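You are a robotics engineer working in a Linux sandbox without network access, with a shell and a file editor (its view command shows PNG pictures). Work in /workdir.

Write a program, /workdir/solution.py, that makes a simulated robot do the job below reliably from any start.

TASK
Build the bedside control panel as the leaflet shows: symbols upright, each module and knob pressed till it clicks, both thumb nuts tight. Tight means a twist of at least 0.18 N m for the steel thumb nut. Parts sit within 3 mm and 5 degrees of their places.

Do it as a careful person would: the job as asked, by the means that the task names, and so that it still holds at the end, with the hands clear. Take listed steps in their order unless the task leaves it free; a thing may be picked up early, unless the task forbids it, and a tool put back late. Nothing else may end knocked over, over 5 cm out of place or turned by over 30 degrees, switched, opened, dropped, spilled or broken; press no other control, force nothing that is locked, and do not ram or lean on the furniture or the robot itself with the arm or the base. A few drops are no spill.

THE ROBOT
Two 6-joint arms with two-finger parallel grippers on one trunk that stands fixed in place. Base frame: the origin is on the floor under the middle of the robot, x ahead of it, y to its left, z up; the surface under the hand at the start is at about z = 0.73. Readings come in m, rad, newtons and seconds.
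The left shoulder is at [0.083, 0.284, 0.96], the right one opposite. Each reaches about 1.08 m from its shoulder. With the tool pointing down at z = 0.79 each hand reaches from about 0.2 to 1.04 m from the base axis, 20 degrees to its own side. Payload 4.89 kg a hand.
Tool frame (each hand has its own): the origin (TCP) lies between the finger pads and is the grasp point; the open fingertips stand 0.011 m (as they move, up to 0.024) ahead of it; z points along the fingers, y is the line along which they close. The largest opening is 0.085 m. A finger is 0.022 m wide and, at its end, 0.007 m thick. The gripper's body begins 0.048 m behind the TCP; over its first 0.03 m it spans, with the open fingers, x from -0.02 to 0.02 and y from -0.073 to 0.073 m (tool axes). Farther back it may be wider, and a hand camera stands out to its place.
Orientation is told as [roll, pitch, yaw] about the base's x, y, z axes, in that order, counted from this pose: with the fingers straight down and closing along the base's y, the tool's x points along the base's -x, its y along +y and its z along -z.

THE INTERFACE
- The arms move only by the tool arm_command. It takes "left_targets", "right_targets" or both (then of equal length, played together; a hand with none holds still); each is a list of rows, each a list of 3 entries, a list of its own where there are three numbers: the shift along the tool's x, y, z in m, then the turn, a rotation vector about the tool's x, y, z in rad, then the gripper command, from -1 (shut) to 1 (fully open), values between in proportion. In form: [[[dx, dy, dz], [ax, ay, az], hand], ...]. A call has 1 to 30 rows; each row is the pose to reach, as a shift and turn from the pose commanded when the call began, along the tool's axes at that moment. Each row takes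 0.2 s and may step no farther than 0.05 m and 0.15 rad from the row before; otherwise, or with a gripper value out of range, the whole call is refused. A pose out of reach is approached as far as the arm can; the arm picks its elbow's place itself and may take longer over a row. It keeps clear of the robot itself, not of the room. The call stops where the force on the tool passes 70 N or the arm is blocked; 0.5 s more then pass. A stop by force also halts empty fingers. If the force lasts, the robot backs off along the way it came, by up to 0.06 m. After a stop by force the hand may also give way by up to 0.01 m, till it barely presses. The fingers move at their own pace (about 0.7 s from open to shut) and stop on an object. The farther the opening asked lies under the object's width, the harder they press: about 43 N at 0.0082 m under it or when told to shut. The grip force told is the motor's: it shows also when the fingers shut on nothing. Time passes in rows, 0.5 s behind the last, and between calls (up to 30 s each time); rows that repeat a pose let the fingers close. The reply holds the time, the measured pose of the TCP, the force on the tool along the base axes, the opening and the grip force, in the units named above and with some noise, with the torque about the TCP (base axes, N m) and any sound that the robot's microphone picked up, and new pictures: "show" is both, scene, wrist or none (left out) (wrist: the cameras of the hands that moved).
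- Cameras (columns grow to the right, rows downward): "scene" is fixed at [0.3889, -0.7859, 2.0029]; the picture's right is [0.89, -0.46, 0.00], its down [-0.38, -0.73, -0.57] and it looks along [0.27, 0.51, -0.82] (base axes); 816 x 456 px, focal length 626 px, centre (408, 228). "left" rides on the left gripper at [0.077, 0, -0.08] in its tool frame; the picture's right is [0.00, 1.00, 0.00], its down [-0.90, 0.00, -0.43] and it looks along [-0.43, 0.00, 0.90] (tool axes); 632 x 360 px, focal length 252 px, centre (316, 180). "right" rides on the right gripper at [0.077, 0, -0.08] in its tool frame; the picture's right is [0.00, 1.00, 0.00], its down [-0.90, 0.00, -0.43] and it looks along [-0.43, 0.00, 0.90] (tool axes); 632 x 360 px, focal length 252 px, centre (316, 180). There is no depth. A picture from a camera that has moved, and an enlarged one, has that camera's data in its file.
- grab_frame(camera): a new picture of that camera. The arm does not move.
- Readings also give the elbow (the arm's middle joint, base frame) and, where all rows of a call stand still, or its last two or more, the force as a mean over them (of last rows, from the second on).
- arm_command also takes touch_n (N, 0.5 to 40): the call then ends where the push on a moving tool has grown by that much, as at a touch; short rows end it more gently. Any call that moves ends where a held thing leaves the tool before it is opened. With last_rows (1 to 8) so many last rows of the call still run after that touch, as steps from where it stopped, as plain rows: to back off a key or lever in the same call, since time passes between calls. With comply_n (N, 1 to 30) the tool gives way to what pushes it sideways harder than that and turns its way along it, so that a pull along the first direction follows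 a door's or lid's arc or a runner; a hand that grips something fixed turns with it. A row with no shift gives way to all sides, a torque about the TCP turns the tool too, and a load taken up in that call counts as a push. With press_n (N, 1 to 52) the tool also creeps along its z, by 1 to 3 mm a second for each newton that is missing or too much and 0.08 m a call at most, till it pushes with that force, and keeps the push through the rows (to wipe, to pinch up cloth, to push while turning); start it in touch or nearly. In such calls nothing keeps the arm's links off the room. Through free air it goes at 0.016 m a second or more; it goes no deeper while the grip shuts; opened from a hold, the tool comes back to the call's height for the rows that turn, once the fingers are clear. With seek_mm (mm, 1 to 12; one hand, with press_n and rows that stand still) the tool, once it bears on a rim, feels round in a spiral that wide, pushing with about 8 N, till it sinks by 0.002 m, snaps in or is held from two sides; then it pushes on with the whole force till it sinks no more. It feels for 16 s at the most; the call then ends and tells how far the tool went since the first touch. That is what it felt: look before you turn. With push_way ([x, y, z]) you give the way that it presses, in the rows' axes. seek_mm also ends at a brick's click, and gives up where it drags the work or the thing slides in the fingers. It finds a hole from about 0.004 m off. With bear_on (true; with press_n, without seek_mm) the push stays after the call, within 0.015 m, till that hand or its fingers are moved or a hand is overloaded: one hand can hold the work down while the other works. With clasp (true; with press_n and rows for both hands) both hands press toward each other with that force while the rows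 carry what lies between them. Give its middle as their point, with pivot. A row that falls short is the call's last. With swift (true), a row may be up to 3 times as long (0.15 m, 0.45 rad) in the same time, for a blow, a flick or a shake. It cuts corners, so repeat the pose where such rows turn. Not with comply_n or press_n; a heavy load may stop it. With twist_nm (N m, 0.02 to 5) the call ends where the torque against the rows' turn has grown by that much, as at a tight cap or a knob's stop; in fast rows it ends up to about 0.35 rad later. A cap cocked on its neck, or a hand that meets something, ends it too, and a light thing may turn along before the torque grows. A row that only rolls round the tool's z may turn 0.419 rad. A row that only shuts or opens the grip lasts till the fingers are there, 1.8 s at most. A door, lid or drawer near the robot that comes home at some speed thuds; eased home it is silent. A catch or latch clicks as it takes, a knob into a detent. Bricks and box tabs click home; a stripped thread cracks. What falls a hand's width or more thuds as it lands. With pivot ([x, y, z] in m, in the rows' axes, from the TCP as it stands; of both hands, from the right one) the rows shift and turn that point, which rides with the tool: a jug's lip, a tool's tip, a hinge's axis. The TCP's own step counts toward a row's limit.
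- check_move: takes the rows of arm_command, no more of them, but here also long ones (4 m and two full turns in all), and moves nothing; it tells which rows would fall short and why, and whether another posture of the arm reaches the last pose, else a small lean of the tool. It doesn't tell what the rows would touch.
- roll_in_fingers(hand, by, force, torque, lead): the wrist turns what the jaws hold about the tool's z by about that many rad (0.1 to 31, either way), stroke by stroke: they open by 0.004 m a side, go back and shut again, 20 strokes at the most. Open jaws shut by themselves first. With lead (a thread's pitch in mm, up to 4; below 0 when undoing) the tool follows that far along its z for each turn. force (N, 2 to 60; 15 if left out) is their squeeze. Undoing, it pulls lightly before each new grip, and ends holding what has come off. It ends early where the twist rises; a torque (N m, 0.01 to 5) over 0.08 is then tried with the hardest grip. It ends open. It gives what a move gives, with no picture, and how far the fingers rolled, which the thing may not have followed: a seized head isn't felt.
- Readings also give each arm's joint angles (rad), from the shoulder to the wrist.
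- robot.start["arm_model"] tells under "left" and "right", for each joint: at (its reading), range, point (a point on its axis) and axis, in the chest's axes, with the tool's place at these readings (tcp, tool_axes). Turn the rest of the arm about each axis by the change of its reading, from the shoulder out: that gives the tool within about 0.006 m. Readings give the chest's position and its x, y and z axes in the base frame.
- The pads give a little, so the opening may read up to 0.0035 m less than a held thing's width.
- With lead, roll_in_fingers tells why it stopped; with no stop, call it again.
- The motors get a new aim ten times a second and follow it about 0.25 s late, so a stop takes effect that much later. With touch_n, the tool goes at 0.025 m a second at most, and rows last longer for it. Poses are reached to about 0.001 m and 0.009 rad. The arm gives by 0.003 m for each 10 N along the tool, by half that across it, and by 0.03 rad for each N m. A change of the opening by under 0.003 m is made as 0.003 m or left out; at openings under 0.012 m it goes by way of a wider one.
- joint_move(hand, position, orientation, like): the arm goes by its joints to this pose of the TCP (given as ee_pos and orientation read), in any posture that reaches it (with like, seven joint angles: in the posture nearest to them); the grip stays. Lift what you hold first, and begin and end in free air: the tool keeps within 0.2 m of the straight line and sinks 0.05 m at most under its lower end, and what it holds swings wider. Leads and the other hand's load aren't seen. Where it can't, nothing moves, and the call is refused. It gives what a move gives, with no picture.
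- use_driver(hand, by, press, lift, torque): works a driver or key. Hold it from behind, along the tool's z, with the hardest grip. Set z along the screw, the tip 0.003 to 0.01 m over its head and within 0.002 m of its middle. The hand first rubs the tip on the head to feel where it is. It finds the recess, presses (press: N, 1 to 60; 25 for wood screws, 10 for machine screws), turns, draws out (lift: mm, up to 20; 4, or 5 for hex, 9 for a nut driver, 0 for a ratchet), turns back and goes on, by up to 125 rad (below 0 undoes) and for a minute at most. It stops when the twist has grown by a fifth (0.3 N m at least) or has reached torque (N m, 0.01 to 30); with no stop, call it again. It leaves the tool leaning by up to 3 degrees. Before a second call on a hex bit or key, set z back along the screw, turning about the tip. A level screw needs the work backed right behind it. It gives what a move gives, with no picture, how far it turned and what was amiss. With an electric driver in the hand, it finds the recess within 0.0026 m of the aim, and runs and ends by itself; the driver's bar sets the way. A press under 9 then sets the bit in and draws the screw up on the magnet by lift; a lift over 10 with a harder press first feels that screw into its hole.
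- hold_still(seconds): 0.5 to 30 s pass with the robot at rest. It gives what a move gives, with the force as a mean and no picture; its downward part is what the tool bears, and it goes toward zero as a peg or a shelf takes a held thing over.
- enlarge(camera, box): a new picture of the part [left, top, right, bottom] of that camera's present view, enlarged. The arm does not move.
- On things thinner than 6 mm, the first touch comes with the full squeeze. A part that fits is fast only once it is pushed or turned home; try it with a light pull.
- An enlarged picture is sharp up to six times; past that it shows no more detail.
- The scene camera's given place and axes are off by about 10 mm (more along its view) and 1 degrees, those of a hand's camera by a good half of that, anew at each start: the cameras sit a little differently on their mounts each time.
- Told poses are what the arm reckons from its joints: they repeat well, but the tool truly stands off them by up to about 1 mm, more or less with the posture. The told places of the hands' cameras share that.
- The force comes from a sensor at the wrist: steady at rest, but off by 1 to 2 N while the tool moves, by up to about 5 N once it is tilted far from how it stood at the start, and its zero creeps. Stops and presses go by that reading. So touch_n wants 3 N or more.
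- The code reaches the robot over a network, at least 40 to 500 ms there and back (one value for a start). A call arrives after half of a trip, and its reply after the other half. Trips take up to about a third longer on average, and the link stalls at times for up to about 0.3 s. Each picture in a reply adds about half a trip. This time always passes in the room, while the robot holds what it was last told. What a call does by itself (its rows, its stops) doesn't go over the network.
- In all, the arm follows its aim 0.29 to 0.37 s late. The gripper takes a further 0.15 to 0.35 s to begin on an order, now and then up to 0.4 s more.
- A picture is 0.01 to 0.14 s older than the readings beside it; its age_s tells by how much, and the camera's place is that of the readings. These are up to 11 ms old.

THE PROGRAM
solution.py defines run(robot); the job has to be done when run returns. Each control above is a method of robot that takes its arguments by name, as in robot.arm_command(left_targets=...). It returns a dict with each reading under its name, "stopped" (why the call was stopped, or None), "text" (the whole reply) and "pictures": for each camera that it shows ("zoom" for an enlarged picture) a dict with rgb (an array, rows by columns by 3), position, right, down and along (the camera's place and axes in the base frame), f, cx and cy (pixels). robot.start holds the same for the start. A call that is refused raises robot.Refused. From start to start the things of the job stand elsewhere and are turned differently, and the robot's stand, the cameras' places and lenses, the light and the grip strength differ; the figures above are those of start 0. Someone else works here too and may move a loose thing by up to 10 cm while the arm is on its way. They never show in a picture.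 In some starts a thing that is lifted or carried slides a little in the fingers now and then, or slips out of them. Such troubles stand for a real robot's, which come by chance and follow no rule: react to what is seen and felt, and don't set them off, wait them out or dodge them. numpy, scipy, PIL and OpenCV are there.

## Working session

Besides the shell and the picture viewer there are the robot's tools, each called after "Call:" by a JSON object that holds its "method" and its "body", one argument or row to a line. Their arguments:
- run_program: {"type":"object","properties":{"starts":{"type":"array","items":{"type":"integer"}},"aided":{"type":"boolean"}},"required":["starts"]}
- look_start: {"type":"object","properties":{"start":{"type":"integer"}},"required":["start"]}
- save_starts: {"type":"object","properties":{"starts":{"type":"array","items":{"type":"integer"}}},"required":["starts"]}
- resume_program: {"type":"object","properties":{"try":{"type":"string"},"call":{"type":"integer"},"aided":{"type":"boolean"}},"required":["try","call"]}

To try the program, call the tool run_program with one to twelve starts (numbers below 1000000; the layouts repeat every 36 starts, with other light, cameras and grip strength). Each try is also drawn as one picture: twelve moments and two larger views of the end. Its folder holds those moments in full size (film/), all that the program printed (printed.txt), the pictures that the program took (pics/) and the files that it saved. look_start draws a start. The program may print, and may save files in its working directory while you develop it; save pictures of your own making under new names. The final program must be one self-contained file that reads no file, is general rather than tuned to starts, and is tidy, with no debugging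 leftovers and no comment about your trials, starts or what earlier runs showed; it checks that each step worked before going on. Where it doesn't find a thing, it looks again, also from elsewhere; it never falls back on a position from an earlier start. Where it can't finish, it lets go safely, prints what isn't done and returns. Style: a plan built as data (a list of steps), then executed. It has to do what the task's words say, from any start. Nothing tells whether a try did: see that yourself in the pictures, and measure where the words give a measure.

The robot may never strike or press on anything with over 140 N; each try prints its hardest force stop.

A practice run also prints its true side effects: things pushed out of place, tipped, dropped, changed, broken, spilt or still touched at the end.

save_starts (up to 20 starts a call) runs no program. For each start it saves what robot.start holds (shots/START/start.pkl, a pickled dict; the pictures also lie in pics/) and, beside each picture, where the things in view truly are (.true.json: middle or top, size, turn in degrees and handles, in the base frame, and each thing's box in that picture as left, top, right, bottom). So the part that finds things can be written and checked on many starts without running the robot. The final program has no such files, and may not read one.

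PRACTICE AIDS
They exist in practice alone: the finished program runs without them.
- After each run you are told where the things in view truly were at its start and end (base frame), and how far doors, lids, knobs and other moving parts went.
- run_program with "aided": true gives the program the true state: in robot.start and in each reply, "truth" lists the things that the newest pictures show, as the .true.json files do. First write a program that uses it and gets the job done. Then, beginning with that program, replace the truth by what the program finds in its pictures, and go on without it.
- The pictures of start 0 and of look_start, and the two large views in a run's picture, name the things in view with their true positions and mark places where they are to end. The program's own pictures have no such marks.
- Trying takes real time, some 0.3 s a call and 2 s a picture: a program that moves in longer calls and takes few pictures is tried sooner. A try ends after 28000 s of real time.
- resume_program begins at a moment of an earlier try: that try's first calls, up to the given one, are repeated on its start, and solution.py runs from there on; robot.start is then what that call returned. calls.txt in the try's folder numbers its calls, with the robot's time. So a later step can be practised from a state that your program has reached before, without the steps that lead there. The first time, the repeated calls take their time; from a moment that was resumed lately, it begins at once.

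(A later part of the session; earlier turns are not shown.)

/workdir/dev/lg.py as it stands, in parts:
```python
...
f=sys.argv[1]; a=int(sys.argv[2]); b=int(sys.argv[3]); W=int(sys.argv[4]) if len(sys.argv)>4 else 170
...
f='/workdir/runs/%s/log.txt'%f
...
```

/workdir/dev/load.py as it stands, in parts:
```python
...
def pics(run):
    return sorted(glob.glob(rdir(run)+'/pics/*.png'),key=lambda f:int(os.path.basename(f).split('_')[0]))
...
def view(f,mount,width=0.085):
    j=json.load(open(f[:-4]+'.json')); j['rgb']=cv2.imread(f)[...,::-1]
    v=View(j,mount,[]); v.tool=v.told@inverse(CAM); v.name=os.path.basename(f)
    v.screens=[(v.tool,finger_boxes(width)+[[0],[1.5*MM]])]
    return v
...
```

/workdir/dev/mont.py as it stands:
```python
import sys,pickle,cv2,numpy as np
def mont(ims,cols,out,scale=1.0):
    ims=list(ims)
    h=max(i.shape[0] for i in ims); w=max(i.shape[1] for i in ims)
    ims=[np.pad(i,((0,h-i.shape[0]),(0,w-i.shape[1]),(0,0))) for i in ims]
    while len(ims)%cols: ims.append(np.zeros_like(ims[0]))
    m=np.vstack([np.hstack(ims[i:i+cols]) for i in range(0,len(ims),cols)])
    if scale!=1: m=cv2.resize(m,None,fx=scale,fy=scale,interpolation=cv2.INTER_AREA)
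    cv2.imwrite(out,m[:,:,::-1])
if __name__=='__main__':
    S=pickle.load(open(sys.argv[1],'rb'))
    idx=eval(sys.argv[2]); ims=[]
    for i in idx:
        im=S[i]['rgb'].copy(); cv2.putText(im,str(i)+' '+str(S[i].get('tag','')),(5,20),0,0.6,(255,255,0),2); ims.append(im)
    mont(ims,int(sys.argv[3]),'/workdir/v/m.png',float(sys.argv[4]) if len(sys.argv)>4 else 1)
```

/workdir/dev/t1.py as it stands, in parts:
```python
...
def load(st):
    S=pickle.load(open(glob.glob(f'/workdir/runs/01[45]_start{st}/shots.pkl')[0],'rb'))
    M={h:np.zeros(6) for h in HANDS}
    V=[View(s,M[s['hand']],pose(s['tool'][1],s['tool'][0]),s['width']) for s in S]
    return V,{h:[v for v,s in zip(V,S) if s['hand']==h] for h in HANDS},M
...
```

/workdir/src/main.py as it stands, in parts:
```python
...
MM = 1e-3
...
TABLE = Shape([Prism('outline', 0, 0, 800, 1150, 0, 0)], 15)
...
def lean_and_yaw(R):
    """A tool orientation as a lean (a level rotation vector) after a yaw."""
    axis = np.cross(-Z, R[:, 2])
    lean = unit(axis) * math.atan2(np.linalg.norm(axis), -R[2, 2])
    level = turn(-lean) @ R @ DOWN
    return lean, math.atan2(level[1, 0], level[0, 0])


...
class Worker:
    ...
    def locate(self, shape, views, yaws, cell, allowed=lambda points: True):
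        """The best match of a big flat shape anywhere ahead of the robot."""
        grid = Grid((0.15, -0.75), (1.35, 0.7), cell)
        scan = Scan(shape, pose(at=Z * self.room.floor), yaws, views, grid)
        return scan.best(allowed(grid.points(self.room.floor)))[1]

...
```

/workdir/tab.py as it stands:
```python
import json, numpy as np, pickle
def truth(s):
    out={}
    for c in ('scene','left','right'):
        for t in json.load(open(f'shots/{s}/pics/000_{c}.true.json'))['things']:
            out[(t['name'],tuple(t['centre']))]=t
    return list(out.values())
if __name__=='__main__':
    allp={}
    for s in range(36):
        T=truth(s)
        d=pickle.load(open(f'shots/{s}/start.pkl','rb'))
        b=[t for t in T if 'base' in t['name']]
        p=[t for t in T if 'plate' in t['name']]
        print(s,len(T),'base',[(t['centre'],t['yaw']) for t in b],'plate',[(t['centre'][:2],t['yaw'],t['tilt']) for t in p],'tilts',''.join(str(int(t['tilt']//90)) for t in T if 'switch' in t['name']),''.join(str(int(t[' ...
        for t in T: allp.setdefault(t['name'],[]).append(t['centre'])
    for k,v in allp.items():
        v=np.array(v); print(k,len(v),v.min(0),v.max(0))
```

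```bash
cd /workdir; sed -n 1280,1700p src/main.py; cat dev/hooks.py dev/load.py dev/lg.py dev/fm.py
```

```text
        relief = Relief(room, [room.panel, *room.loose])
        room.base = shifted(base, shift)
        within = all(any(grip.cost < limit for grip in self.seat_grips(step, relief)) for step in self.todo if step.kind)
        room.base = base
        return within

    def base_grips(self):
        """The grips for sliding the base: on a rib between two empty pockets, or on a fitted part."""
        holds = []
        empty = [step for step in self.todo if step.kind and step.kind.sort.module]
        for a, b in zip(empty, empty[1:]):
            if a.seat[1] == b.seat[1]:
                width = b.seat[0] - a.seat[0] - 2 * a.kind.sort.shape.boxes[0, 1, 0] - 1.2 * MM
                holds += [(tool_hold((a.seat + b.seat) / 2 - 7.5 * MM * Z, turn(lean * DEG * X) @ -Z, side * X, width), width)
                          for side, lean in itertools.product((1, -1), range(-30, 31, 15))]
        plates = [step for step in self.room.fitted if step.kind is FACE_PLATE]
        for step in plates or self.room.fitted:
            holds += [(pose(at=step.seat) @ hold, width) for hold, width in upright_holds(step.kind.sort)]
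        relief, grips = self.seat_relief(), []
        for arm, (hold, width) in itertools.product(self.arms, holds):
            cost = relief.strain_down(arm, self.room.base @ hold, arm.points(width + SPARE_OPENING))
            grips.append(Grip(cost + 10 * np.linalg.norm(hold[:2, 3]) + 4 * (1 + hold[2, 2]), arm, hold, width, Z))
        return sorted((grip for grip in grips if grip.cost < math.inf), key=lambda grip: grip.cost)

    def grip_to_fit(self, part, step):
        """The best grip that takes the part straight to its seat, if there is one."""
        if part.T[2, 2] < 0.9:
            return None
        here, there = Relief(self.room, [part]), self.seat_relief()
        grips = []
        for arm, (hold, width) in itertools.product(self.arms, upright_holds(part.sort)):
            points = arm.points(width + SPARE_OPENING)
            cost = here.strain_down(arm, part.T @ hold, points) + effort(arm, part.T @ hold)
            if cost < math.inf:
                grips.append(Grip(cost + self.best_seat(arm, step, there, hold, points)[0], arm, hold, width, Z))
        return min((g for g in grips if g.cost < math.inf), key=lambda g: g.cost, default=None)

    def grips_to_carry(self, part, without=()):
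        relief, grips = Relief(self.room, [part, *without]), []
        holds = [(hold, width, Z) for hold, width in upright_holds(part.sort)] if part.kind is FACE_PLATE else list(carrying_holds(part))
        for arm, (hold, width, up) in itertools.product(self.arms, holds):
            T = part.T @ hold
            cost = relief.strain_down(arm, T, arm.points(width + SPARE_OPENING)) + effort(arm, T)
            leans = (1 + T[2, 2]) ** 2 + (1 + hold[:3, 2] @ up) ** 2
            cost += 6 * (1 - up[2]) + 4 * leans + 0.5 * (abs(hold[1, 1]) < 0.5 and not part.sort.round)
            if cost < math.inf:
                grips.append(Grip(cost, arm, hold, width, up))
        return sorted(grips, key=lambda g: g.cost)

    def free_spot(self, part, grip, takers, keep_clear):
        """A pose on open table in which the grip can leave the part for one of `takers` to pick up; or None."""
        room, arm = self.room, grip.arm
        relief = Relief(room, [part])
        spots = Grid((0.3, -0.55), (1.0, 0.5), 0.025).points(room.floor).reshape(-1, 3)
        spots = spots[room.on_table(spots, 0.07) & keep_clear(spots)]
        room_around = relief.clearance(spots) - np.linalg.norm(part.sort.half[:2]) * (1.15 if part.kind is FACE_PLATE else 1)
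        reach = {a: abs(np.linalg.norm(spots[:, :2] - a.root[:2], axis=1) - 0.62) for a in self.arms}
        awkward = np.min([reach[a] + 0.05 * (a is not arm) for a in takers], 0)
        costs = (30 * np.maximum(0, 0.08 - room_around) + 10 * np.maximum(0, awkward - 0.17) + 10 * np.maximum(0, reach[arm] - 0.2)
                 + np.linalg.norm(spots - room.base[:3, 3], axis=1) + 0.5 * np.linalg.norm(spots - arm.T[:3, 3], axis=1))
        costs[(room_around < 0.02) | (np.min([reach[a] for a in takers], 0) > 0.26)] = math.inf
        points, best = hand_points(round((grip.width + SPARE_OPENING) / MM)), (math.inf, None)
        for i in np.argsort(costs)[:60]:
            if costs[i] >= best[0] - 0.2:
                break
            for T in resting_poses(part.sort, grip.up, spots[i], arm.floor):
                tool = T @ grip.hold
                cost = costs[i] + relief.strain_down(arm, tool, points) + 0.15 * gap(tool, part.T @ grip.hold)[1]
                if cost < best[0]:
                    best = cost, T
        return best[1]

    # ---- handling

    def pick(self, part, choose):
        """Picks the part up with the grip that `choose` gives once the part is seen to lie as thought.
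        Returns that grip, or None when `choose` gives none."""
        for _ in range(4):
            kind, grip = part.kind, choose()
            if grip is None:
                return None
            arm = grip.arm
            self.travel(arm, part.T @ grip.hold, grip.width + SPARE_OPENING)
            as_thought = self.inspect(arm, part)
            if part.kind is not kind:
                return None
            if as_thought and Relief(self.room, [part]).strain(arm, part.T @ grip.hold, arm.points()) < math.inf:
                break
        else:
            raise Trouble(f'the {part.kind.name} keeps showing differently', part.T)
        short = arm.lower(part.T @ grip.hold, 6)
        if arm.stopped and short > 3 * MM:
            raise Trouble(f'the fingers met something at the {part.kind.name}', part.T)
        if arm.stopped:
            arm.go(shifted(arm.T, 2 * MM * Z))
        arm.set_opening(0)
        if abs(arm.width - grip.width) > 3 * MM:
            arm.set_opening(grip.width + SPARE_OPENING)
            raise Trouble(f'the fingers missed the {part.kind.name}', part.T)
        self.room.loose.remove(part)
        arm.load, arm.load_pose, arm.load_width = part, inverse(grip.hold), grip.width
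        arm.lift()
        return grip

    def set_down(self, arm, T):
        self.travel(arm, T @ inverse(arm.load_pose))
        try:
            self.measure_load(arm)
        except Trouble:
            pass  # the touch tells the height, and the part is looked at again before it is next gripped
        goal = T @ inverse(arm.load_pose)
        if arm.lower(shifted(goal, -4 * MM * Z), 4) > 14 * MM:
            raise Trouble(f'something is in the way under the {arm.load.kind.name}', T)
        part = arm.let_go()
        part.T = part.sort.rested(pose(T[:3, :3], part.T[:3, 3]), arm.floor)
        self.room.loose.append(part)
        arm.lift()

    def shift(self, part, takers, keep_clear=lambda points: True, depth=0):
        """Moves a part to open table, tipping it toward upright; or moves a neighbour that is in the way of that."""
        spots = []

        def choose():
            for grip in self.grips_to_carry(part)[:25]:
                spots.append(self.free_spot(part, grip, takers, keep_clear))
                if spots[-1] is not None:
                    return grip
            return None

        kind, grip = part.kind, self.pick(part, choose)
        if grip:
            return self.set_down(grip.arm, spots[-1])
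        if part.kind is not kind:
            return None
        neighbours = sorted((p for p in self.room.loose if p is not part), key=lambda p: gap(p.T, part.T)[0])[:6]
        for count in (1, 2, 3) if depth < 2 else ():
            for blockers in itertools.combinations(neighbours, count):
                if self.grips_to_carry(part, blockers):
                    away = lambda points: keep_clear(points) & (np.linalg.norm(points - part.T[:3, 3], axis=1) > 0.2)
                    return self.shift(blockers[0], self.arms, away, depth + 1)
        raise Trouble(f'no grip reaches the {part.kind.name}', part.T)

    def slide_base(self, shift):
        """Draws the base over the table by a level shift."""
        for _ in range(3):
            grips = self.base_grips()
            if not grips:
                raise Stuck('the base is out of reach')
            _, arm, hold, width, _ = grips[0]
            self.travel(arm, self.room.base @ hold, width + SPARE_OPENING)
            if self.measure_base(arm):
                break
        goal = self.room.base @ hold
        if arm.lower(goal, 6) > 3 * MM:
            raise Trouble('the fingers met something at the base', goal)
        arm.set_opening(0)
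        start = arm.T
        if abs(arm.width - width) < 3.5 * MM:
            arm.command([arm.row(shifted(start, shift * f)) for f in np.linspace(0.1, 1, 10)], touch_n=25)
        self.room.base = arm.T @ inverse(start) @ self.room.base
        arm.set_opening(width + SPARE_OPENING)
        arm.lift()
        self.measure_base(arm)

    def fetch(self, step):
        """Brings the step's part, upright in a hand, to just above its seat; returns that arm and the tool's seated pose."""
        if not self.seat_grips(step):
            self.bring_near(step)
        for _ in range(8):
            part = self.find(step.kind)
            if part.kind is not step.kind and part.T[2, 2] > 0.9:
                part.kind = step.kind
            grip = self.pick(part, lambda: self.grip_to_fit(part, step) if part.kind is step.kind else None)
            if grip:
                break
            if part is self.find(step.kind) and not self.grip_to_fit(part, step):
                self.shift(part, {grip.arm for grip in self.seat_grips(step)})
        else:
            raise Trouble(f'the {step.kind.name} could not be brought to hand')
        arm, self.carried_to = grip.arm, step
        seat = self.hover(arm, step, inverse(arm.load_pose))
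        view = self.measure_load(arm)
        if part.sort.module:
            self.check_print(arm, view)
        goal = seat @ inverse(arm.load_pose)
        if arm.lower(shifted(goal, Z * (part.sort.rim + 4 * MM)), 6) > 3 * MM:
            raise Trouble(f'something lies on the seat of the {step.kind.name}', seat)
        return arm, goal

    def press_on_top(self, arm, step):
        """Presses a part home with the fingertips; tells whether it clicked or stands at its height."""
        sort, seat = step.kind.sort, self.room.seat(step)
        arm.opening = 4 * MM if sort.round else 16 * MM
        closing = seat[:3, :3].T @ arm.T[:3, 1]
        goal = seat @ tool_hold(sort.half[2] * Z, -Z, unit((closing if sort.round else np.rint(closing)) * [1, 1, 0]), arm.opening)
        arm.go(shifted(goal, Z * (sort.rim + 15 * MM)))
        home = False
        if arm.lower(shifted(goal, -3 * MM * Z), 5) < sort.rim + 1.5 * MM:
            home = arm.press(30) or abs(arm.T[2, 3] - goal[2, 3]) < 1.2 * MM
        arm.opening = 2 * sort.half[1] + SPARE_OPENING
        arm.go(shifted(goal, Z * (sort.rim + 25 * MM)))
        return home

    def run_down(self, arm, step, turned):
        """Turns a nut on its stud, stroke by stroke, till it is tight. `turned` is how far it has gone already."""
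        width, arm.load = 2 * NUTS.half[1], None
        grasp = (self.room.seat(step) @ tool_hold(2 * MM * Z, -Z, Y, width))[:3, 3]
        relief, points = self.seat_relief(), arm.points(width + 8 * MM)

        def free_roll(way):
            poses = (pose(arm.T[:3, :3] @ turn(way * 0.1 * k * Z), grasp + 4 * MM * Z) for k in range(1, 60))
            return 0.1 * len(list(itertools.takewhile(lambda T: relief.strain(arm, T, points) < math.inf, poses))) - 0.1

        def roll(angle, pace, sink=0.0, **options):
            count = math.ceil(abs(angle) / pace)
            down = -sink * arm.T[2, :3]
            arm.command([(down * k / count, angle * k / count * Z) for k in range(1, count + 1)], **options)

        limit = turned + 70
        while turned < limit:
            if arm.opening or free_roll(1) < 0.9:
                arm.set_opening(width + 8 * MM)
                if free_roll(-1) > 0.1:
                    roll(-free_roll(-1), 0.4)
                arm.lower(pose(turn(lean_and_yaw(arm.T[:3, :3])[1] * Z) @ DOWN, grasp), 8)
                arm.set_opening(0)
                if abs(arm.width - width) > 3 * MM:
                    raise Trouble('the thumb nut is not between the fingers', arm.T)
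            pace = 0.4 if turned + free_roll(1) < 31 else 0.14
            angle = min(max(free_roll(1), 0.1), 29 * pace)
            roll(angle, pace, MM * angle / (2 * math.pi), twist_nm=0.15, **({'press_n': 4} if turned < 7 else {}))
            turned += angle
            if arm.stopped and self.tighten(arm, free_roll(1)):
                return
        raise Stuck('the thumb nut turns without getting tight')

    def tighten(self, arm, room_to_turn):
        """Turns on in small steps; tells whether the twist has come to what a tight nut needs, with room to spare."""
        for _ in range(min(10, int(room_to_turn / 0.06))):
            if arm.twist > 0.3:
                arm.command([(np.zeros(3), np.zeros(3))] * 2)
                if arm.twist > 0.3:
                    return True
            arm.command([(np.zeros(3), 0.06 * Z)])
        return False

    def confirm(self, arm, step):
        arm.lift()
        self.measure_base(arm)
        if not self.sits(arm, step):
            raise Trouble(f'the {step.kind.name} does not show on its seat', self.room.seat(step))

    # ---- the steps

    def look_over(self, _):
        self.survey()

    def bring_near(self, _):
        """Slides the base toward the robot, clearing its way first, where some of its seats are out of reach."""
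        room = self.room
        outline = carry(room.base, BASE.corners()[0])

        def room_beside(shift, points):
            way = cv2.convexHull(np.vstack([outline, outline + shift])[:, :2].astype(np.float32))
            return np.array([-cv2.pointPolygonTest(way, (float(x), float(y)), True) for x, y, _ in points])

        def in_the_way(shift):
            return [part for part in room.loose if room_beside(shift, carry(part.T, part.sort.skin)).min() < 15 * MM]

        if self.seats_within(1.2):
            return
        shifts = [np.array([-x, y, 0]) for x in np.arange(0.02, 0.32, 0.02) for y in (0, -0.04, 0.04, -0.08, 0.08)]
        shifts.sort(key=lambda shift: np.linalg.norm(shift) + 0.03 * len(in_the_way(shift)))
        shift = next((s for s in shifts if room.on_table(outline + s, 0.02).all() and self.seats_within(0.5, s)), None)
        if shift is None:
            raise Stuck('there is no place for the base where all its seats are in reach')
        for _ in range(12):
            for part in in_the_way(shift)[:1]:
                self.shift(part, self.arms, lambda points: room_beside(shift, points) > 0.06 + part.sort.half[0])
        if not in_the_way(shift):
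            self.slide_base(shift)
        if not self.seats_within(1.2):
            raise Trouble('the base is still too far off')

    def snap_in(self, step):
        """Sets a module or knob on its seat and presses it till it clicks."""
        arm, clicked, rim = self.already_on(step), False, step.kind.sort.rim
        if not arm:
            arm, goal = self.fetch(step)
            on_rim = arm.lower(shifted(goal, -2 * MM * Z), 4) > rim
            clicked = arm.clicked or arm.press(26, seek=3 if on_rim else None)
            if not clicked and arm.T[2, 3] - goal[2, 3] > rim - 3 * MM:
                raise Trouble(f'the {step.kind.name} did not go in')
            arm.let_go()
            self.confirm(arm, step)
        if not clicked and not self.press_on_top(arm, step):
            raise Trouble(f'the {step.kind.name} did not click')

    def lay_on(self, step):
        """Lays the face plate over the modules and studs."""
        if self.already_on(step):
            return
        arm, goal = self.fetch(step)
        on_studs = arm.lower(shifted(goal, -3 * MM * Z), 5) > 7 * MM
        arm.press(12, seek=3 if on_studs else None)
        if arm.T[2, 3] - goal[2, 3] > 4 * MM:
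            raise Trouble('the face plate did not go down')
        arm.let_go()
        self.confirm(arm, step)

    def screw_on(self, step):
        """Sets a thumb nut on its stud, runs it down and tightens it."""
        arm = self.already_on(step)
        if not arm:
            arm, goal = self.fetch(step)
            if arm.lower(goal, 4) > NUTS.rim - 1.5 * MM:
                arm.press(6, seek=3)
            if arm.T[2, 3] - goal[2, 3] > NUTS.rim - 1.5 * MM:
                raise Trouble('the thumb nut did not find its stud')
        self.run_down(arm, step, 0 if arm.load else 31)
        arm.set_opening(2 * NUTS.half[1] + 8 * MM)
        self.confirm(arm, step)

    # ---- running the plan

    def recover(self, trouble):
        """Gets the hands up and empty, and looks again where things may have moved."""
        for arm in self.arms:
            if not arm.load and not arm.opening:
                arm.set_opening(min(arm.width + SPARE_OPENING, MAX_OPENING))
            arm.lift()
        if trouble.near is not None and self.room.base is not None:
            looker = min(self.arms, key=lambda arm: (not arm.load, np.linalg.norm(arm.T[:3, 3] - trouble.near)))
            self.look_again(looker, trouble.near)
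        for arm in (arm for arm in self.arms if arm.load):
            hold = inverse(arm.load_pose)
            ups = sorted([*np.eye(3), *-np.eye(3)], key=lambda up: hold[:3, 2] @ up - 0.25 * up[2])
            arm.load.T = arm.T @ arm.load_pose
            spot = self.free_spot(arm.load, Grip(0, arm, hold, arm.load_width, ups[0]), [arm], lambda points: True)
            if spot is None:
                raise Stuck(f'there is no room to put the {arm.load.kind.name} down')
            self.set_down(arm, spot)

    def do(self, step):
        trouble = None
        for _ in range(self.ATTEMPTS):
            try:
                if trouble:
                    self.recover(trouble)
                return step.action(self, step)
            except Trouble as new:
                print(f'Trying again: {new}.')
                trouble = new
        raise Stuck(str(trouble))

    def withdraw(self):
        """Lets go of whatever is still held and takes both hands clear."""
        for _ in range(3):
            try:
                self.recover(Trouble('the work ends'))
                for arm in sorted(self.arms, key=lambda arm: -gap(arm.T, arm.rest)[0]):
                    self.travel(arm, arm.rest, MAX_OPENING, rest_other=False)
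                return
            except (Trouble, Stuck) as trouble:
                print(f'While withdrawing: {trouble}.')

    def carry_out(self, plan):
        self.todo = list(plan)
        try:
            while self.todo:
                step = self.todo[0]
                self.do(step)
                if step.kind:
                    self.room.fit(step)
                self.todo.pop(0)
        except Stuck as reason:
            print(f'Stopped: {reason}.')
        self.withdraw()
        left = [step.kind.name if step.kind else step.action.__name__.replace('_', ' ') for step in self.todo]
        print(f'Not done: {", ".join(left)}.' if left else 'The panel is built.')


def seated(action, kind, x, y, z):
    return Step(action, kind, np.array([x, y, z]) * MM)


# The leaflet's steps, in its order. Seats are in mm on the base, whose +y is up for the symbols.
PLAN = [
    Step(Worker.look_over, None, None),
    Step(Worker.bring_near, None, None),
    *[seated(Worker.snap_in, kind, *seat, FRAME_TOP)
      for kind, seat in zip((THERMOSTAT, SOCKET, CHARGER, FAN), WIDE_SEATS)],
    *[seated(Worker.snap_in, kind, *seat, FRAME_TOP)
      for kind, seat in zip((READING, CEILING, MASTER, NIGHT, PRIVACY, MAID, CEILING, READING), SWITCH_SEATS)],
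    seated(Worker.lay_on, FACE_PLATE, 0, 0, FRAME_TOP),
    *[seated(Worker.screw_on, THUMB_NUT, x, 0, 41) for x in STUDS],
    seated(Worker.snap_in, GOLD_KNOB, *WIDE_SEATS[0], 49),
    seated(Worker.snap_in, BLACK_KNOB, *WIDE_SEATS[3], 49),
]


def run(robot):
    Worker(robot).carry_out(PLAN)


# ================= development hooks
import pickle, sys, time, traceback, resource, os
_log = open('log.txt', 'w', buffering=1)
_S = {'clock': 0, 'n': 0, 'depth': 0, 'img': 0, 'step': ''}
def _L(*a): print('[%d %.0f]' % (_S['n'], _S['clock']), *a, file=_log)
def _p(T): return '(%.4f %.4f %.4f)' % tuple(T[:3, 3])
def _names(sh): return next((k for k, v in globals().items() if v is sh and k.isupper()), 'PANEL')
def _draw(v, shape, T, screens=(), tag=''):
    im = v.pixels.clip(0, 255).astype(np.uint8)
    e = Edges(v, shape, T, screens)
    if len(e.points):
        o, c = e.nearest(2)
        for u, oo, cc in zip(e.at, o, c):
            cv2.circle(im, tuple(int(x) for x in u * 16), 14, (0, 255, 0) if abs(oo) < 1.2 and cc > .5 else (255, 0, 255), -1, cv2.LINE_AA, 4)
    cv2.putText(im, tag, (4, 14), 0, .45, (255, 255, 0), 1)
    cv2.imwrite('f%04d_%d.jpg' % (_S['n'], _S['img']), im[..., ::-1], [1, 85]); _S['img'] += 1
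class _Spy:
    def __init__(s, r): s._r = r; s.start = r.start; s.Refused = r.Refused
    def __getattr__(s, k):
        def f(**kw):
            r = getattr(s._r, k)(**kw); _S['n'] += 1; _S['clock'] = r.get('clock', _S['clock'])
            if k == 'arm_command':
                h = 'left' if 'left_targets' in kw else 'right'; o = {a: b for a, b in kw.items() if 'targets' not in a and a != 'push_way'}
                extra = [l for l in r['text'].split('\n') if not l.startswith(('left_', 'right_', 'chest', 'clock', 'right joints', 'left joints', 'stops so far', 'heard', 'stopped')) and l.strip()]
                if o or r.get('stopped') or r.get('heard') or extra or len(kw[h + '_targets']) == 1 or not any(np.any(r_[:2]) for r_ in kw[h + '_targets']):
                    _L('   ', h[0], o, r[h + '_ee_pos'], 'F', r[h + '_ft_force'], 'Tz', r[h + '_torque'][2], 'w', r[h + '_width'], r.get('stopped') or '', r.get('heard') or '', extra or '')
            return r
        return f
_align = align
def align(shape, T, views, span, slack=0.0, axes=np.eye(3), screens=()):
    T2, s = _align(shape, T, views, span, slack, axes, screens)
    who = sys._getframe(1).f_code.co_name
    if who not in ('find_parts', 'take_stock'):
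        d = axes.T @ (T2[:3, 3] - T[:3, 3]) * 1000; w = axes.T @ turn_vector(T2[:3, :3] @ T[:3, :3].T) / DEG
        tag = '%s %s sup %.2f d %s w %s' % (who, _names(shape), s, d.round(1), w.round(1))
        _L('  ', tag, _p(T2))
        if views: _draw(views[0], shape, T2, screens, tag)
    return T2, s
_cal = calibrate
def calibrate(shape, T, views):
    T2, s = _cal(shape, T, views); _L('calibrate', len(views), _p(T2), '%.2f' % s, (views[0].mount * 1000).round(1), 'yaw %.2f' % math.degrees(math.atan2(T2[1, 0], T2[0, 0])))
    return T2, s
def _wrap(cls, name, post=None):
    f = getattr(cls, name)
    def g(self, *a, **k):
        r = f(self, *a, **k); post(self, r, *a, **k); return r
    setattr(cls, name, g)
def _desc(p): return '%s %s up%s sup %.2f leg %s %s' % (p.kind.name, _p(p.T), np.rint(p.T[2, :3]).astype(int), p.support, p.legible, sorted(round(float(m), 1) for m in p.misfit.values())[:2])
_wrap(Worker, 'take_stock', lambda w, r, v, around=None: [_L('stock', len(w.room.loose), 'cpu %.0f' % time.process_time())] + [_L('     ', _desc(p)) for p in w.room.loose if around is None or np.linalg.norm(p.T[:2, 3] - around[:2]) < .2])
_wrap(Worker, 'inspect', lambda w, r, arm, p: _L('   read', r, _desc(p)))
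_wrap(Worker, 'pick', lambda w, r, p, c: r and _L('  picked', p.kind.name, r.arm.side, 'cost %.1f' % r.cost, 'hold z', r.hold[:3, 2].round(2), 'y', r.hold[:3, 1].round(1), 'up', r.up.round()))
_wrap(Worker, 'set_down', lambda w, r, arm, T: _L('  set down', _p(T)))
def _cp(w, r, arm, view):
    T = arm.T @ arm.load_pose
    m = sorted([(round(print_match(k, T @ f, [view]) or 0, 2), k.name[:5], i) for k in arm.load.misfit for i, f in enumerate(Part.FLIPS[:2])])[::-1]
    _L('   print', round(print_match(arm.load.kind, T, [view]) or 0, 2), m[:2])
_wrap(Worker, 'check_print', _cp)
_pm = print_match
def print_match(kind, T, views):
    m = _pm(kind, T, views)
    if sys._getframe(1).f_code.co_name == 'sits': _L('   seat print', m)
    return m
_wrap(Worker, 'slide_base', lambda w, r, s: _L('  slid', s, _p(w.room.base)))
_lower = Arm.lower
def _lo(self, T, touch):
    before = (T[:3, 3] - self.T[:3, 3]) * 1000
    r = _lower(self, T, touch); _L('    lower from', before.round(1), 'short %.1f' % (r * 1000), 'off', ((self.T[:2, 3] - T[:2, 3]) * 1000).round(1), '%.1f deg' % (gap(self.T, T)[1] / DEG)); return r
Arm.lower = _lo
_do = Worker.do
def _d(self, step):
    _L('STEP', step.action.__name__, step.kind and step.kind.name, 'cpu %.0f' % time.process_time(), 'mem', resource.getrusage(0).ru_maxrss // 1024)
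    _S['w'] = self; _do(self, step)
Worker.do = _d
_ti = Trouble.__init__
def _t(self, what, near=None): _ti(self, what, near); _L('TROUBLE', what, None if near is None else _p(near))
Trouble.__init__ = _t
_run = run
def run(robot):
    try: _run(_Spy(robot))
    except Exception: _L(traceback.format_exc()); raise
    _L('END cpu %.0f' % time.process_time())
import sys,glob,json,os,re; sys.path[:0]=['/workdir','/workdir/src','/workdir/dev']
from main import *
from mont import mont
def rdir(run): return glob.glob('/workdir/runs/%s'%run)[0]
def pics(run):
    return sorted(glob.glob(rdir(run)+'/pics/*.png'),key=lambda f:int(os.path.basename(f).split('_')[0]))
CAM=pose(np.column_stack([Y,np.cross(CAMERA_LOOKS,Y),CAMERA_LOOKS]),CAMERA_AT)
def view(f,mount,width=0.085):
    j=json.load(open(f[:-4]+'.json')); j['rgb']=cv2.imread(f)[...,::-1]
    v=View(j,mount,[]); v.tool=v.told@inverse(CAM); v.name=os.path.basename(f)
    v.screens=[(v.tool,finger_boxes(width)+[[0],[1.5*MM]])]
    return v
def survey_sets(run):
    """groups of consecutive hand pictures"""
    fs=[f for f in pics(run) if '000_' not in f]
    out=[]
    for f in fs:
        side=f.split('_')[-1][:-4]
        if out and out[-1][0]==side: out[-1][1].append(f)
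        else: out.append([side,[f]])
    return out
def true_base(run):
    from tab import truth
    b=[x for x in truth(int(run.split('start')[1])%36) if 'base' in x['name']][0]
    return pose(turn(b['yaw']*DEG*Z),(*b['centre'][:2],0.729))
def draw(v,shape,T,screens=(),tag=''):
    im=v.pixels.clip(0,255).astype(np.uint8); e=Edges(v,shape,T,screens)
    if len(e.points):
        o,c=e.nearest(2)
        for u,oo,cc in zip(e.at,o,c):
            cv2.circle(im,tuple(int(x) for x in u*16),14,(0,255,0) if abs(oo)<1.2 and cc>.5 else (255,0,255),-1,cv2.LINE_AA,4)
    cv2.putText(im,tag,(4,14),0,.5,(255,255,0),1); return im
def calib_sets(run):
    B=true_base(run); out=[]
    for side,fs in survey_sets(run):
        if side=='zoom': break
        keep=[]
        for f in fs:
            j=json.load(open(f[:-4]+'.json')); r=B[:3,3]+[0,0,.026]-j['position']; a=np.array(j['along'])
            if np.linalg.norm(r-a*(r@a))<0.03 and np.linalg.norm(r)<0.33: keep.append(f)
        if len(keep)>=4: out.append(keep[-5:])
    return out
def call_pics(run):
    """call number -> picture file"""
    fs=[f for f in pics(run) if not os.path.basename(f).startswith('000_')]
    cs=[int(l.split()[0]) for l in open(rdir(run)+'/calls.txt') if l.strip().endswith(('enlarge','grab_frame'))]
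    assert len(fs)==len(cs),(len(fs),len(cs))
    return dict(zip(cs,fs))
def nums(s): return np.array([float(x) for x in re.findall(r'-?\d+\.?\d*',s)])
def inhand(run):
    cp=call_pics(run); mounts={}; out=[]; last=None; k=0; cal=[]
    KN={k.name:k for k in (*SMALL_KINDS,FACE_PLATE)}
    for l in open(rdir(run)+'/log.txt'):
        m=re.match(r'\[(\d+) \d+\] +(.*)',l)
        if not m: continue
        n,t=int(m[1]),m[2]
        if t.startswith('calibrate'):
            side=cp[n].split('_')[-1][:-4]; mounts[side]=nums(re.search(r'\[(.*)\]',t)[1])/1000
        if t.startswith('picked'):
            g=re.match(r'picked (.*) (left|right) cost .* hold z \[(.*?)\] y \[(.*?)\]',t); kind=KN[g[1]]; side=g[2]
            z,y=unit(nums(g[3])),unit(nums(g[4])); y=unit(y-z*(y@z)); H=np.column_stack([np.cross(y,z),y,z])
        if t.startswith('measure_load') and n!=last:
            last=n; g=re.search(r'sup (\S+) d \[(.*?)\] w \[(.*?)\] \((.*)\)',t)
            width=2*kind.sort.half[1] if kind.sort.round else 2*abs(y)@kind.sort.half
            v=view(cp[n],mounts[side],width); A=v.tool[:3,:3]
            T=pose(A@H.T,nums(g[4])-A@nums(g[2])/1000)
            wide=[view(cp[q],mounts[side],width) for q in (n-1,n+1) if q in cp and 'zoom' not in cp[q]]
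            out.append(dict(run=run,n=n,kind=kind,v=v,T=T,A=A,old=float(g[1]),wide=wide[0] if wide else None))
    return out
import sys,re
# usage: lg.py run from to  (call indices)
f=sys.argv[1]; a=int(sys.argv[2]); b=int(sys.argv[3]); W=int(sys.argv[4]) if len(sys.argv)>4 else 170
import glob
f='/workdir/runs/%s/log.txt'%f
for l in open(f):
    m=re.match(r'\[(\d+) ',l)
    if m and not a<=int(m[1])<=b: continue
    l=re.sub(r'stopped in row (\d+) \(\w+ hand\): ',r'STOP\1 ',l).replace('the force on the tool changed by as much as was asked','touch').replace('; the commanded pose is now','|')
    l=re.sub(r'\| .*?(?= \[|$)','',l); l=re.sub(' +',' ',l).replace("'",'').replace(', ',',')
    print(l.rstrip()[:W])
import sys,glob,cv2
sys.path.insert(0,'/workdir/dev')
from mont import mont
ims=[]
for n in sys.argv[3:]:
    if '_start' in n: d='/workdir/runs/'+n; continue
    k=0
    if '.' in n and n[0].isdigit(): n,k=n.split('.'); k=int(k)
    fs=sorted(glob.glob(d+'/f%04d_*.jpg'%int(n)),key=lambda f:int(f.split('_')[-1][:-4]))[k:k+1] if n.isdigit() else sorted(glob.glob(d+'/'+n))
    for f in fs: ims.append(cv2.resize(cv2.imread(f)[...,::-1],(632,360)))
mont(ims,int(sys.argv[1]),'/workdir/v/m.png',float(sys.argv[2]))
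```

```bash
cd /workdir; python dev/lg.py 021_start5 0 30 | head -30; echo; python dev/lg.py 021_start26 0 2000 | head -50; echo; grep -n "no clear" runs/021_start2/log.txt; head -40 runs/021_start5/calls.txt
```

```text
[0 0] STEP look_over None cpu 0 mem 107
[23 37] TROUBLE no clear way for the left arm None
[23 37] TROUBLE no clear way for the left arm None
[23 37] TROUBLE no clear way for the left arm None
[23 37] TROUBLE no clear way for the left arm None
[23 37] TROUBLE no clear way for the left arm None
[23 37] TROUBLE no clear way for the left arm None
[23 37] TROUBLE no clear way for the left arm None
[23 37] TROUBLE no clear way for the left arm None
[23 37] TROUBLE no clear way for the left arm None
[23 37] TROUBLE no clear way for the left arm None
[23 37] TROUBLE no clear way for the left arm None
[23 37] TROUBLE no clear way for the left arm None
[23 37] TROUBLE the work ends None
[25 41] END cpu 2

[0 0] STEP look_over None cpu 0 mem 107
[35 42] find_leaflet SHEET sup 0.79 d [ 6.2 -14.6 -2.2] w [ 0.1 0. -2. ] (1.1322 -0.0180 0.8578)
[35 42] find_base BASE sup 0.93 d [0.6 0.2 1.5] w [-0. 0. -0.9] (0.7146 -0.0808 0.7315)
[35 42] find_base BASE sup 0.87 d [0.8 0.3 1.4] w [-0. 0. -0.9] (0.7148 -0.0807 0.7314)
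[47 73] calibrate 5 (0.7210 -0.0755 0.7260) 0.55 [ 0. 5.3 1.7 11.6 -0.2 -3.1] yaw 179.46
[47 73] TROUBLE the left camera could not be calibrated on the base None
[81 115] find_leaflet SHEET sup 0.70 d [ 4.3 -17.1 1.1] w [ 0.1 0. -3.1] (1.1263 -0.0205 0.8611)
[81 115] find_base BASE sup 0.93 d [-2.3 0.1 1.2] w [-0. 0. -0.8] (0.7147 -0.0809 0.7312)
[81 115] find_base BASE sup 0.85 d [-2.1 0.2 1.1] w [-0. 0. -0.8] (0.7149 -0.0808 0.7311)
[93 146] calibrate 5 (0.7216 -0.0765 0.7212) 0.45 [-1. 0.3 10.5 2.4 -5.2 7.3] yaw 178.75
[93 146] TROUBLE the left camera could not be calibrated on the base None
[127 188] find_leaflet SHEET sup 0.74 d [ 5.6 -6.7 -2. ] w [ 0.1 0. -1.7] (1.1276 -0.0254 0.8580)
[127 188] find_base BASE sup 0.91 d [0.6 0.3 0.9] w [-0. 0. -0.8] (0.7146 -0.0807 0.7309)
[127 188] find_base BASE sup 0.86 d [0.9 0.3 0.8] w [-0. 0. -0.8] (0.7149 -0.0807 0.7308)
[139 219] calibrate 5 (0.7124 -0.0753 0.7322) 0.34 [-5. 0.5 8.5 -3.4 3.9 21.7] yaw 178.03
[139 219] TROUBLE the left camera could not be calibrated on the base None
[173 261] find_leaflet SHEET sup 0.70 d [ 9. -6.7 0.2] w [-0. 0. -1.5] (1.1270 -0.0295 0.8602)
[173 261] find_base BASE sup 0.94 d [-2.3 0.2 1.3] w [-0. 0. -0.8] (0.7147 -0.0808 0.7313)
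[173 261] find_base BASE sup 0.87 d [-2.1 0.2 1.2] w [-0. 0. -0.8] (0.7149 -0.0808 0.7312)
[185 291] calibrate 5 (0.7159 -0.0768 0.7227) 0.41 [ 3.9 -2.9 12. -10.1 -4.1 18.8] yaw 178.04
[185 291] TROUBLE the left camera could not be calibrated on the base None
[219 333] find_leaflet SHEET sup 0.68 d [ 7.1 -24.4 0.9] w [-0.1 -0. -0.2] (1.1251 -0.0224 0.8609)
[219 333] find_base BASE sup 0.93 d [-2.3 0.3 1.4] w [-0. 0. -0.9] (0.7147 -0.0807 0.7314)
[219 333] find_base BASE sup 0.85 d [-2.2 0.3 1.3] w [-0. 0. -0.9] (0.7148 -0.0807 0.7313)
[231 364] calibrate 5 (0.7139 -0.0764 0.7276) 0.36 [ 6.9 -4.2 13.8 -14.6 -1.3 12.1] yaw 178.87
[231 364] TROUBLE the left camera could not be calibrated on the base None
[265 406] find_leaflet SHEET sup 0.69 d [ 6.3 -30.4 -2.1] w [-0. 0. -0.2] (1.1283 -0.0244 0.8579)
[265 406] find_base BASE sup 0.94 d [-2.2 0.2 1.3] w [-0. 0. -0.9] (0.7148 -0.0808 0.7313)
[265 406] find_base BASE sup 0.88 d [-2.1 0.2 1.2] w [-0. 0. -0.9] (0.7149 -0.0808 0.7312)
[277 436] calibrate 5 (0.7140 -0.0788 0.7263) 0.33 [ 2.6 -9.3 14.7 -25.7 10.4 -1.3] yaw -179.97
[277 436] TROUBLE the left camera could not be calibrated on the base None
[311 479] find_leaflet SHEET sup 0.27 d [ 7.2 -14.8 -0.1] w [ 0. 0. -0.2] (1.1292 0.3352 0.8599)
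[311 479] find_base BASE sup 0.94 d [-2.3 0.3 1.2] w [-0. 0. -0.8] (0.7147 -0.0807 0.7312)
[311 479] find_base BASE sup 0.87 d [-2.1 0.3 1.1] w [-0. 0. -0.8] (0.7149 -0.0807 0.7311)
[323 509] calibrate 5 (0.7147 -0.0802 0.7207) 0.35 [ 5.9 -9. 21.1 -6.9 -15.4 34. ] yaw 177.13
[323 509] TROUBLE the left camera could not be calibrated on the base None
[357 551] find_leaflet SHEET sup 0.55 d [ 7.6 -25.2 -0.1] w [-0. -0. 0.6] (1.1256 -0.0312 0.8599)
[357 551] find_base BASE sup 0.94 d [-2.4 0.2 1.5] w [-0. 0. -0.9] (0.7146 -0.0808 0.7315)
[357 551] find_base BASE sup 0.86 d [-2.1 0.3 1.4] w [-0. 0. -0.9] (0.7149 -0.0807 0.7314)
[369 582] calibrate 5 (0.7208 -0.0817 0.7179) 0.30 [ 4.1 -6.3 33.4 18.7 -27.6 51.7] yaw 176.06
[369 582] TROUBLE the left camera could not be calibrated on the base None
[390 609] find_leaflet SHEET sup 0.25 d [ 9.7 -2. 1.6] w [0.1 0. 2.1] (1.1317 -0.3920 0.8616)
[390 609] find_base BASE sup 0.92 d [0.6 0.2 1.3] w [-0. 0. -0.8] (0.7146 -0.0808 0.7313)
[390 609] find_base BASE sup 0.85 d [0.8 0.2 1.2] w [-0. 0. -0.8] (0.7148 -0.0808 0.7312)
[391 616] TROUBLE no clear way for the left arm None
[407 634] find_leaflet SHEET sup 0.25 d [ 9.2 -2.1 1.6] w [0.1 0. 2.1] (1.1312 -0.3921 0.8616)
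[407 634] find_base BASE sup 0.95 d [-2.2 0.3 1.1] w [-0. 0. -0.9] (0.7148 -0.0807 0.7311)
[407 634] find_base BASE sup 0.88 d [-2.1 0.3 1. ] w [-0. 0. -0.9] (0.7149 -0.0807 0.7310)
[408 642] TROUBLE no clear way for the left arm None
[424 660] find_leaflet SHEET sup 0.26 d [ 8.4 -2.3 1.2] w [0.1 0. 1.9] (1.1304 -0.3923 0.8612)

370:[372 744] TROUBLE no clear way for the left arm None
1 2.4 s arm_command
2 4.6 s arm_command
3 4.8 s grab_frame
4 7.3 s arm_command
5 7.6 s grab_frame
6 10.3 s arm_command
7 12.2 s arm_command
8 12.5 s grab_frame
9 15.2 s arm_command
10 15.5 s grab_frame
11 18.6 s arm_command
12 19.0 s grab_frame
13 21.7 s arm_command
14 22.0 s grab_frame
15 24.0 s arm_command
16 24.3 s grab_frame
17 27.1 s arm_command
18 27.5 s grab_frame
19 29.7 s arm_command
20 29.9 s grab_frame
21 32.9 s arm_command
22 33.2 s grab_frame
23 37.1 s arm_command
24 39.3 s arm_command
25 40.6 s arm_command
```

```bash
cd /workdir; cat > dev/t12.py <<'E'
import sys; sys.path.insert(0,'/workdir/dev')
from load import *
import pickle
run='021_start5'
fs=[f for f in pics(run) if '000_' not in f]
print([os.path.basename(f) for f in fs])
m={'left':np.zeros(6),'right':np.zeros(6)}
vs=[view(f,m[f.split('_')[-1][:-4]]) for f in fs]
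for v in vs: print(v.name,v.tool[:3,3].round(3),np.round(lean_and_yaw(v.tool[:3,:3])[0],2))
class R: pass
R.start=pickle.load(open(glob.glob('/workdir/shots/5/start.pkl')[0],'rb'))
w=Worker(R)
w.room.table=w.locate(TABLE,vs[:4],range(-6,7),5*MM); print(w.room.table.round(3))
print([ (a.side,a.T[:3,3]) for a in w.arms])
from tab import truth
print([t for t in truth(5) if 'table' in t['name'] or 'leaf' in t['name'] or 'wall' in t['name']])
mont([v.pixels.astype(np.uint8) for v in vs[:4]],2,'/workdir/v/m.png',0.8)
E
python dev/t12.py; python dev/lg.py 021_start2 355 380
```

```text
['003_left.png', '006_left.png', '009_right.png', '012_right.png', '015_right.png', '017_right.png', '020_right.png', '022_right.png', '025_right.png', '027_right.png']
003_left.png [0.459 0.37  1.   ] [-0.    0.44  0.  ]
006_left.png [0.459 0.1   0.999] [ 0.    0.45 -0.  ]
009_right.png [ 0.46  -0.4    0.999] [-0.    0.44  0.  ]
012_right.png [ 0.46  -0.099  0.998] [-0.    0.45  0.  ]
015_right.png [ 0.63  -0.4    0.999] [-0.  0.  0.]
017_right.png [ 0.629 -0.099  0.999] [-0.  0.  0.]
020_right.png [ 0.8   -0.099  0.999] [-0.   -0.08  0.  ]
022_right.png [ 0.8   -0.4    0.999] [ 0.   -0.09  0.  ]
025_right.png [ 0.95  -0.4    0.998] [-0.   -0.24  0.  ]
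027_right.png [ 0.911 -0.099  0.999] [ 0.   -0.25  0.  ]
[[ 1.     0.     0.     0.86 ]
 [ 0.     1.     0.    -0.345]
 [ 0.     0.     1.     0.73 ]
 [ 0.     0.     0.     1.   ]]
[('left', array([0.6577, 0.3608, 1.0086])), ('right', array([ 0.7276, -0.2611,  0.9737]))]
[]
[355 711] l {touch_n: 6} [0.5229,-0.199,0.7692] F [-0.3,0.6,0.3] Tz 0.0 w 0.0552
[355 711] lower from [ -2.2 1.7 -50.1] short 0.2 off [ 0.9 -0.1] 0.3 deg
[356 713] l {} [0.5229,-0.199,0.7693] F [-0.3,0.8,0.3] Tz 0.0 w 0.0445
[357 715] picked ceiling light switch left cost 0.4 hold z [-0. -0. -1.] y [-0. -1. 0.] up [0. 0. 1.]
[359 719] measure_base PANEL sup 0.79 d [ 0. -0.2 -0. ] w [-0. 0. -0.1] (0.6049 -0.0030 0.7295)
[360 719] measure_load SWITCH sup 0.61 d [ 3.3 0.2 -1.5] w [0.1 2.9 0.3] (0.6766 -0.0281 0.8140)
[360 719] print 0.7 [(0.7,ceili,0),(0.46,priva,0)]
[361 723] l {touch_n: 6} [0.6704,-0.0289,0.7971] F [-0.5,0.7,0.1] Tz 0.03 w 0.0445
[361 723] lower from [ -3. -0.2 -40.3] short -0.2 off [ 0.1 -0.4] 0.4 deg
[362 724] l {touch_n: 4} [0.6699,-0.0286,0.7948] F [-0.3,0.5,0.8] Tz 0.03 w 0.0445 STOP3 touch; the commanded pose now lies on the rows line,as far along as the tool got
[362 724] lower from [ -0.1 0.4 -19.8] short 17.5 off [-0.4 -0.1] 0.2 deg
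[363 729] l {press_n: 26,seek_mm: 3} [0.6713,-0.0278,0.7806] F [-0.4,0.6,1.4] Tz 0.03 w 0.0445 STOP3 it sank and bears again,or is held from two sides [the left tool went
[364 731] l {} [0.6722,-0.0284,0.7806] F [-0.5,1.0,0.3] Tz 0.01 w 0.0524
[366 732] measure_base PANEL sup 0.72 d [-0.1 0.1 -0.1] w [-0. 0. 0.1] (0.6048 -0.0029 0.7295)
[367 732] sits SWITCH sup 0.85 d [ 1. 0.2 -2.7] w [-0.1 0.3 -0. ] (0.6734 -0.0280 0.7576)
[367 732] seat print 0.8150687217712402
[367 732] STEP snap_in reading lamp switch cpu 30 mem 225
[369 736] inspect SWITCH sup 0.90 d [-0.1 -0.6 0.1] w [0. 0. 0.5] (0.6707 0.3069 0.7406)
[369 736] read True reading lamp switch (0.6707 0.3069 0.7406) up[1 0 0] sup 0.90 leg True [-1.7,11.1]
[370 741] l {touch_n: 6} [0.6703,0.3166,0.7575] F [0.0,-0.1,-0.1] Tz 0.06 w 0.0524
[370 741] lower from [ 0.2 -0.9 -67. ] short 0.3 off [0.8 0.3] 0.2 deg
[371 743] l {} [0.6703,0.3167,0.7576] F [0.1,-0.2,-0.1] Tz 0.04 w 0.0445
[372 744] picked reading lamp switch left cost 1.4 hold z [-0.87 0. -0.5 ] y [0. 1. 0.] up [0. 0. 1.]
[372 744] TROUBLE no clear way for the left arm None
[374 746] measure_load SWITCH sup 0.80 d [ 0.4 -0. -1.4] w [-0. 0.9 0.2] (0.6248 0.2017 0.8112)
[375 751] l {touch_n: 4} [0.6257,0.2089,0.7577] F [0.2,-0.2,0.2] Tz 0.05 w 0.0445 STOP19 touch; the commanded pose now lies on the rows line,as far along as the tool got
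[375 751] lower from [ 0.2 -1.5 -74.7] short 5.7 off [0.7 0.1] 0.4 deg
[376 752] l {} [0.6257,0.2089,0.7577] F [0.1,-0.4,0.0] Tz 0.04 w 0.0524
[377 754] set down (0.6250 0.2000 0.7406)
[379 755] inspect SWITCH sup 0.78 d [ 0.2 -2.3 0.3] w [0. 0. 0.2] (0.6259 0.1979 0.7409)
[379 755] read True reading lamp switch (0.6259 0.1988 0.7410) up[1 0 0] sup 0.77 leg True [-0.9,13.6]
[380 760] l {touch_n: 6} [0.6266,0.214,0.7562] F [0.4,-0.9,-0.5] Tz 0.02 w 0.0552
[380 760] lower from [ 0.6 -1.7 -65.9] short -0.1 off [ 0.8 -0.1] 0.5 deg
```

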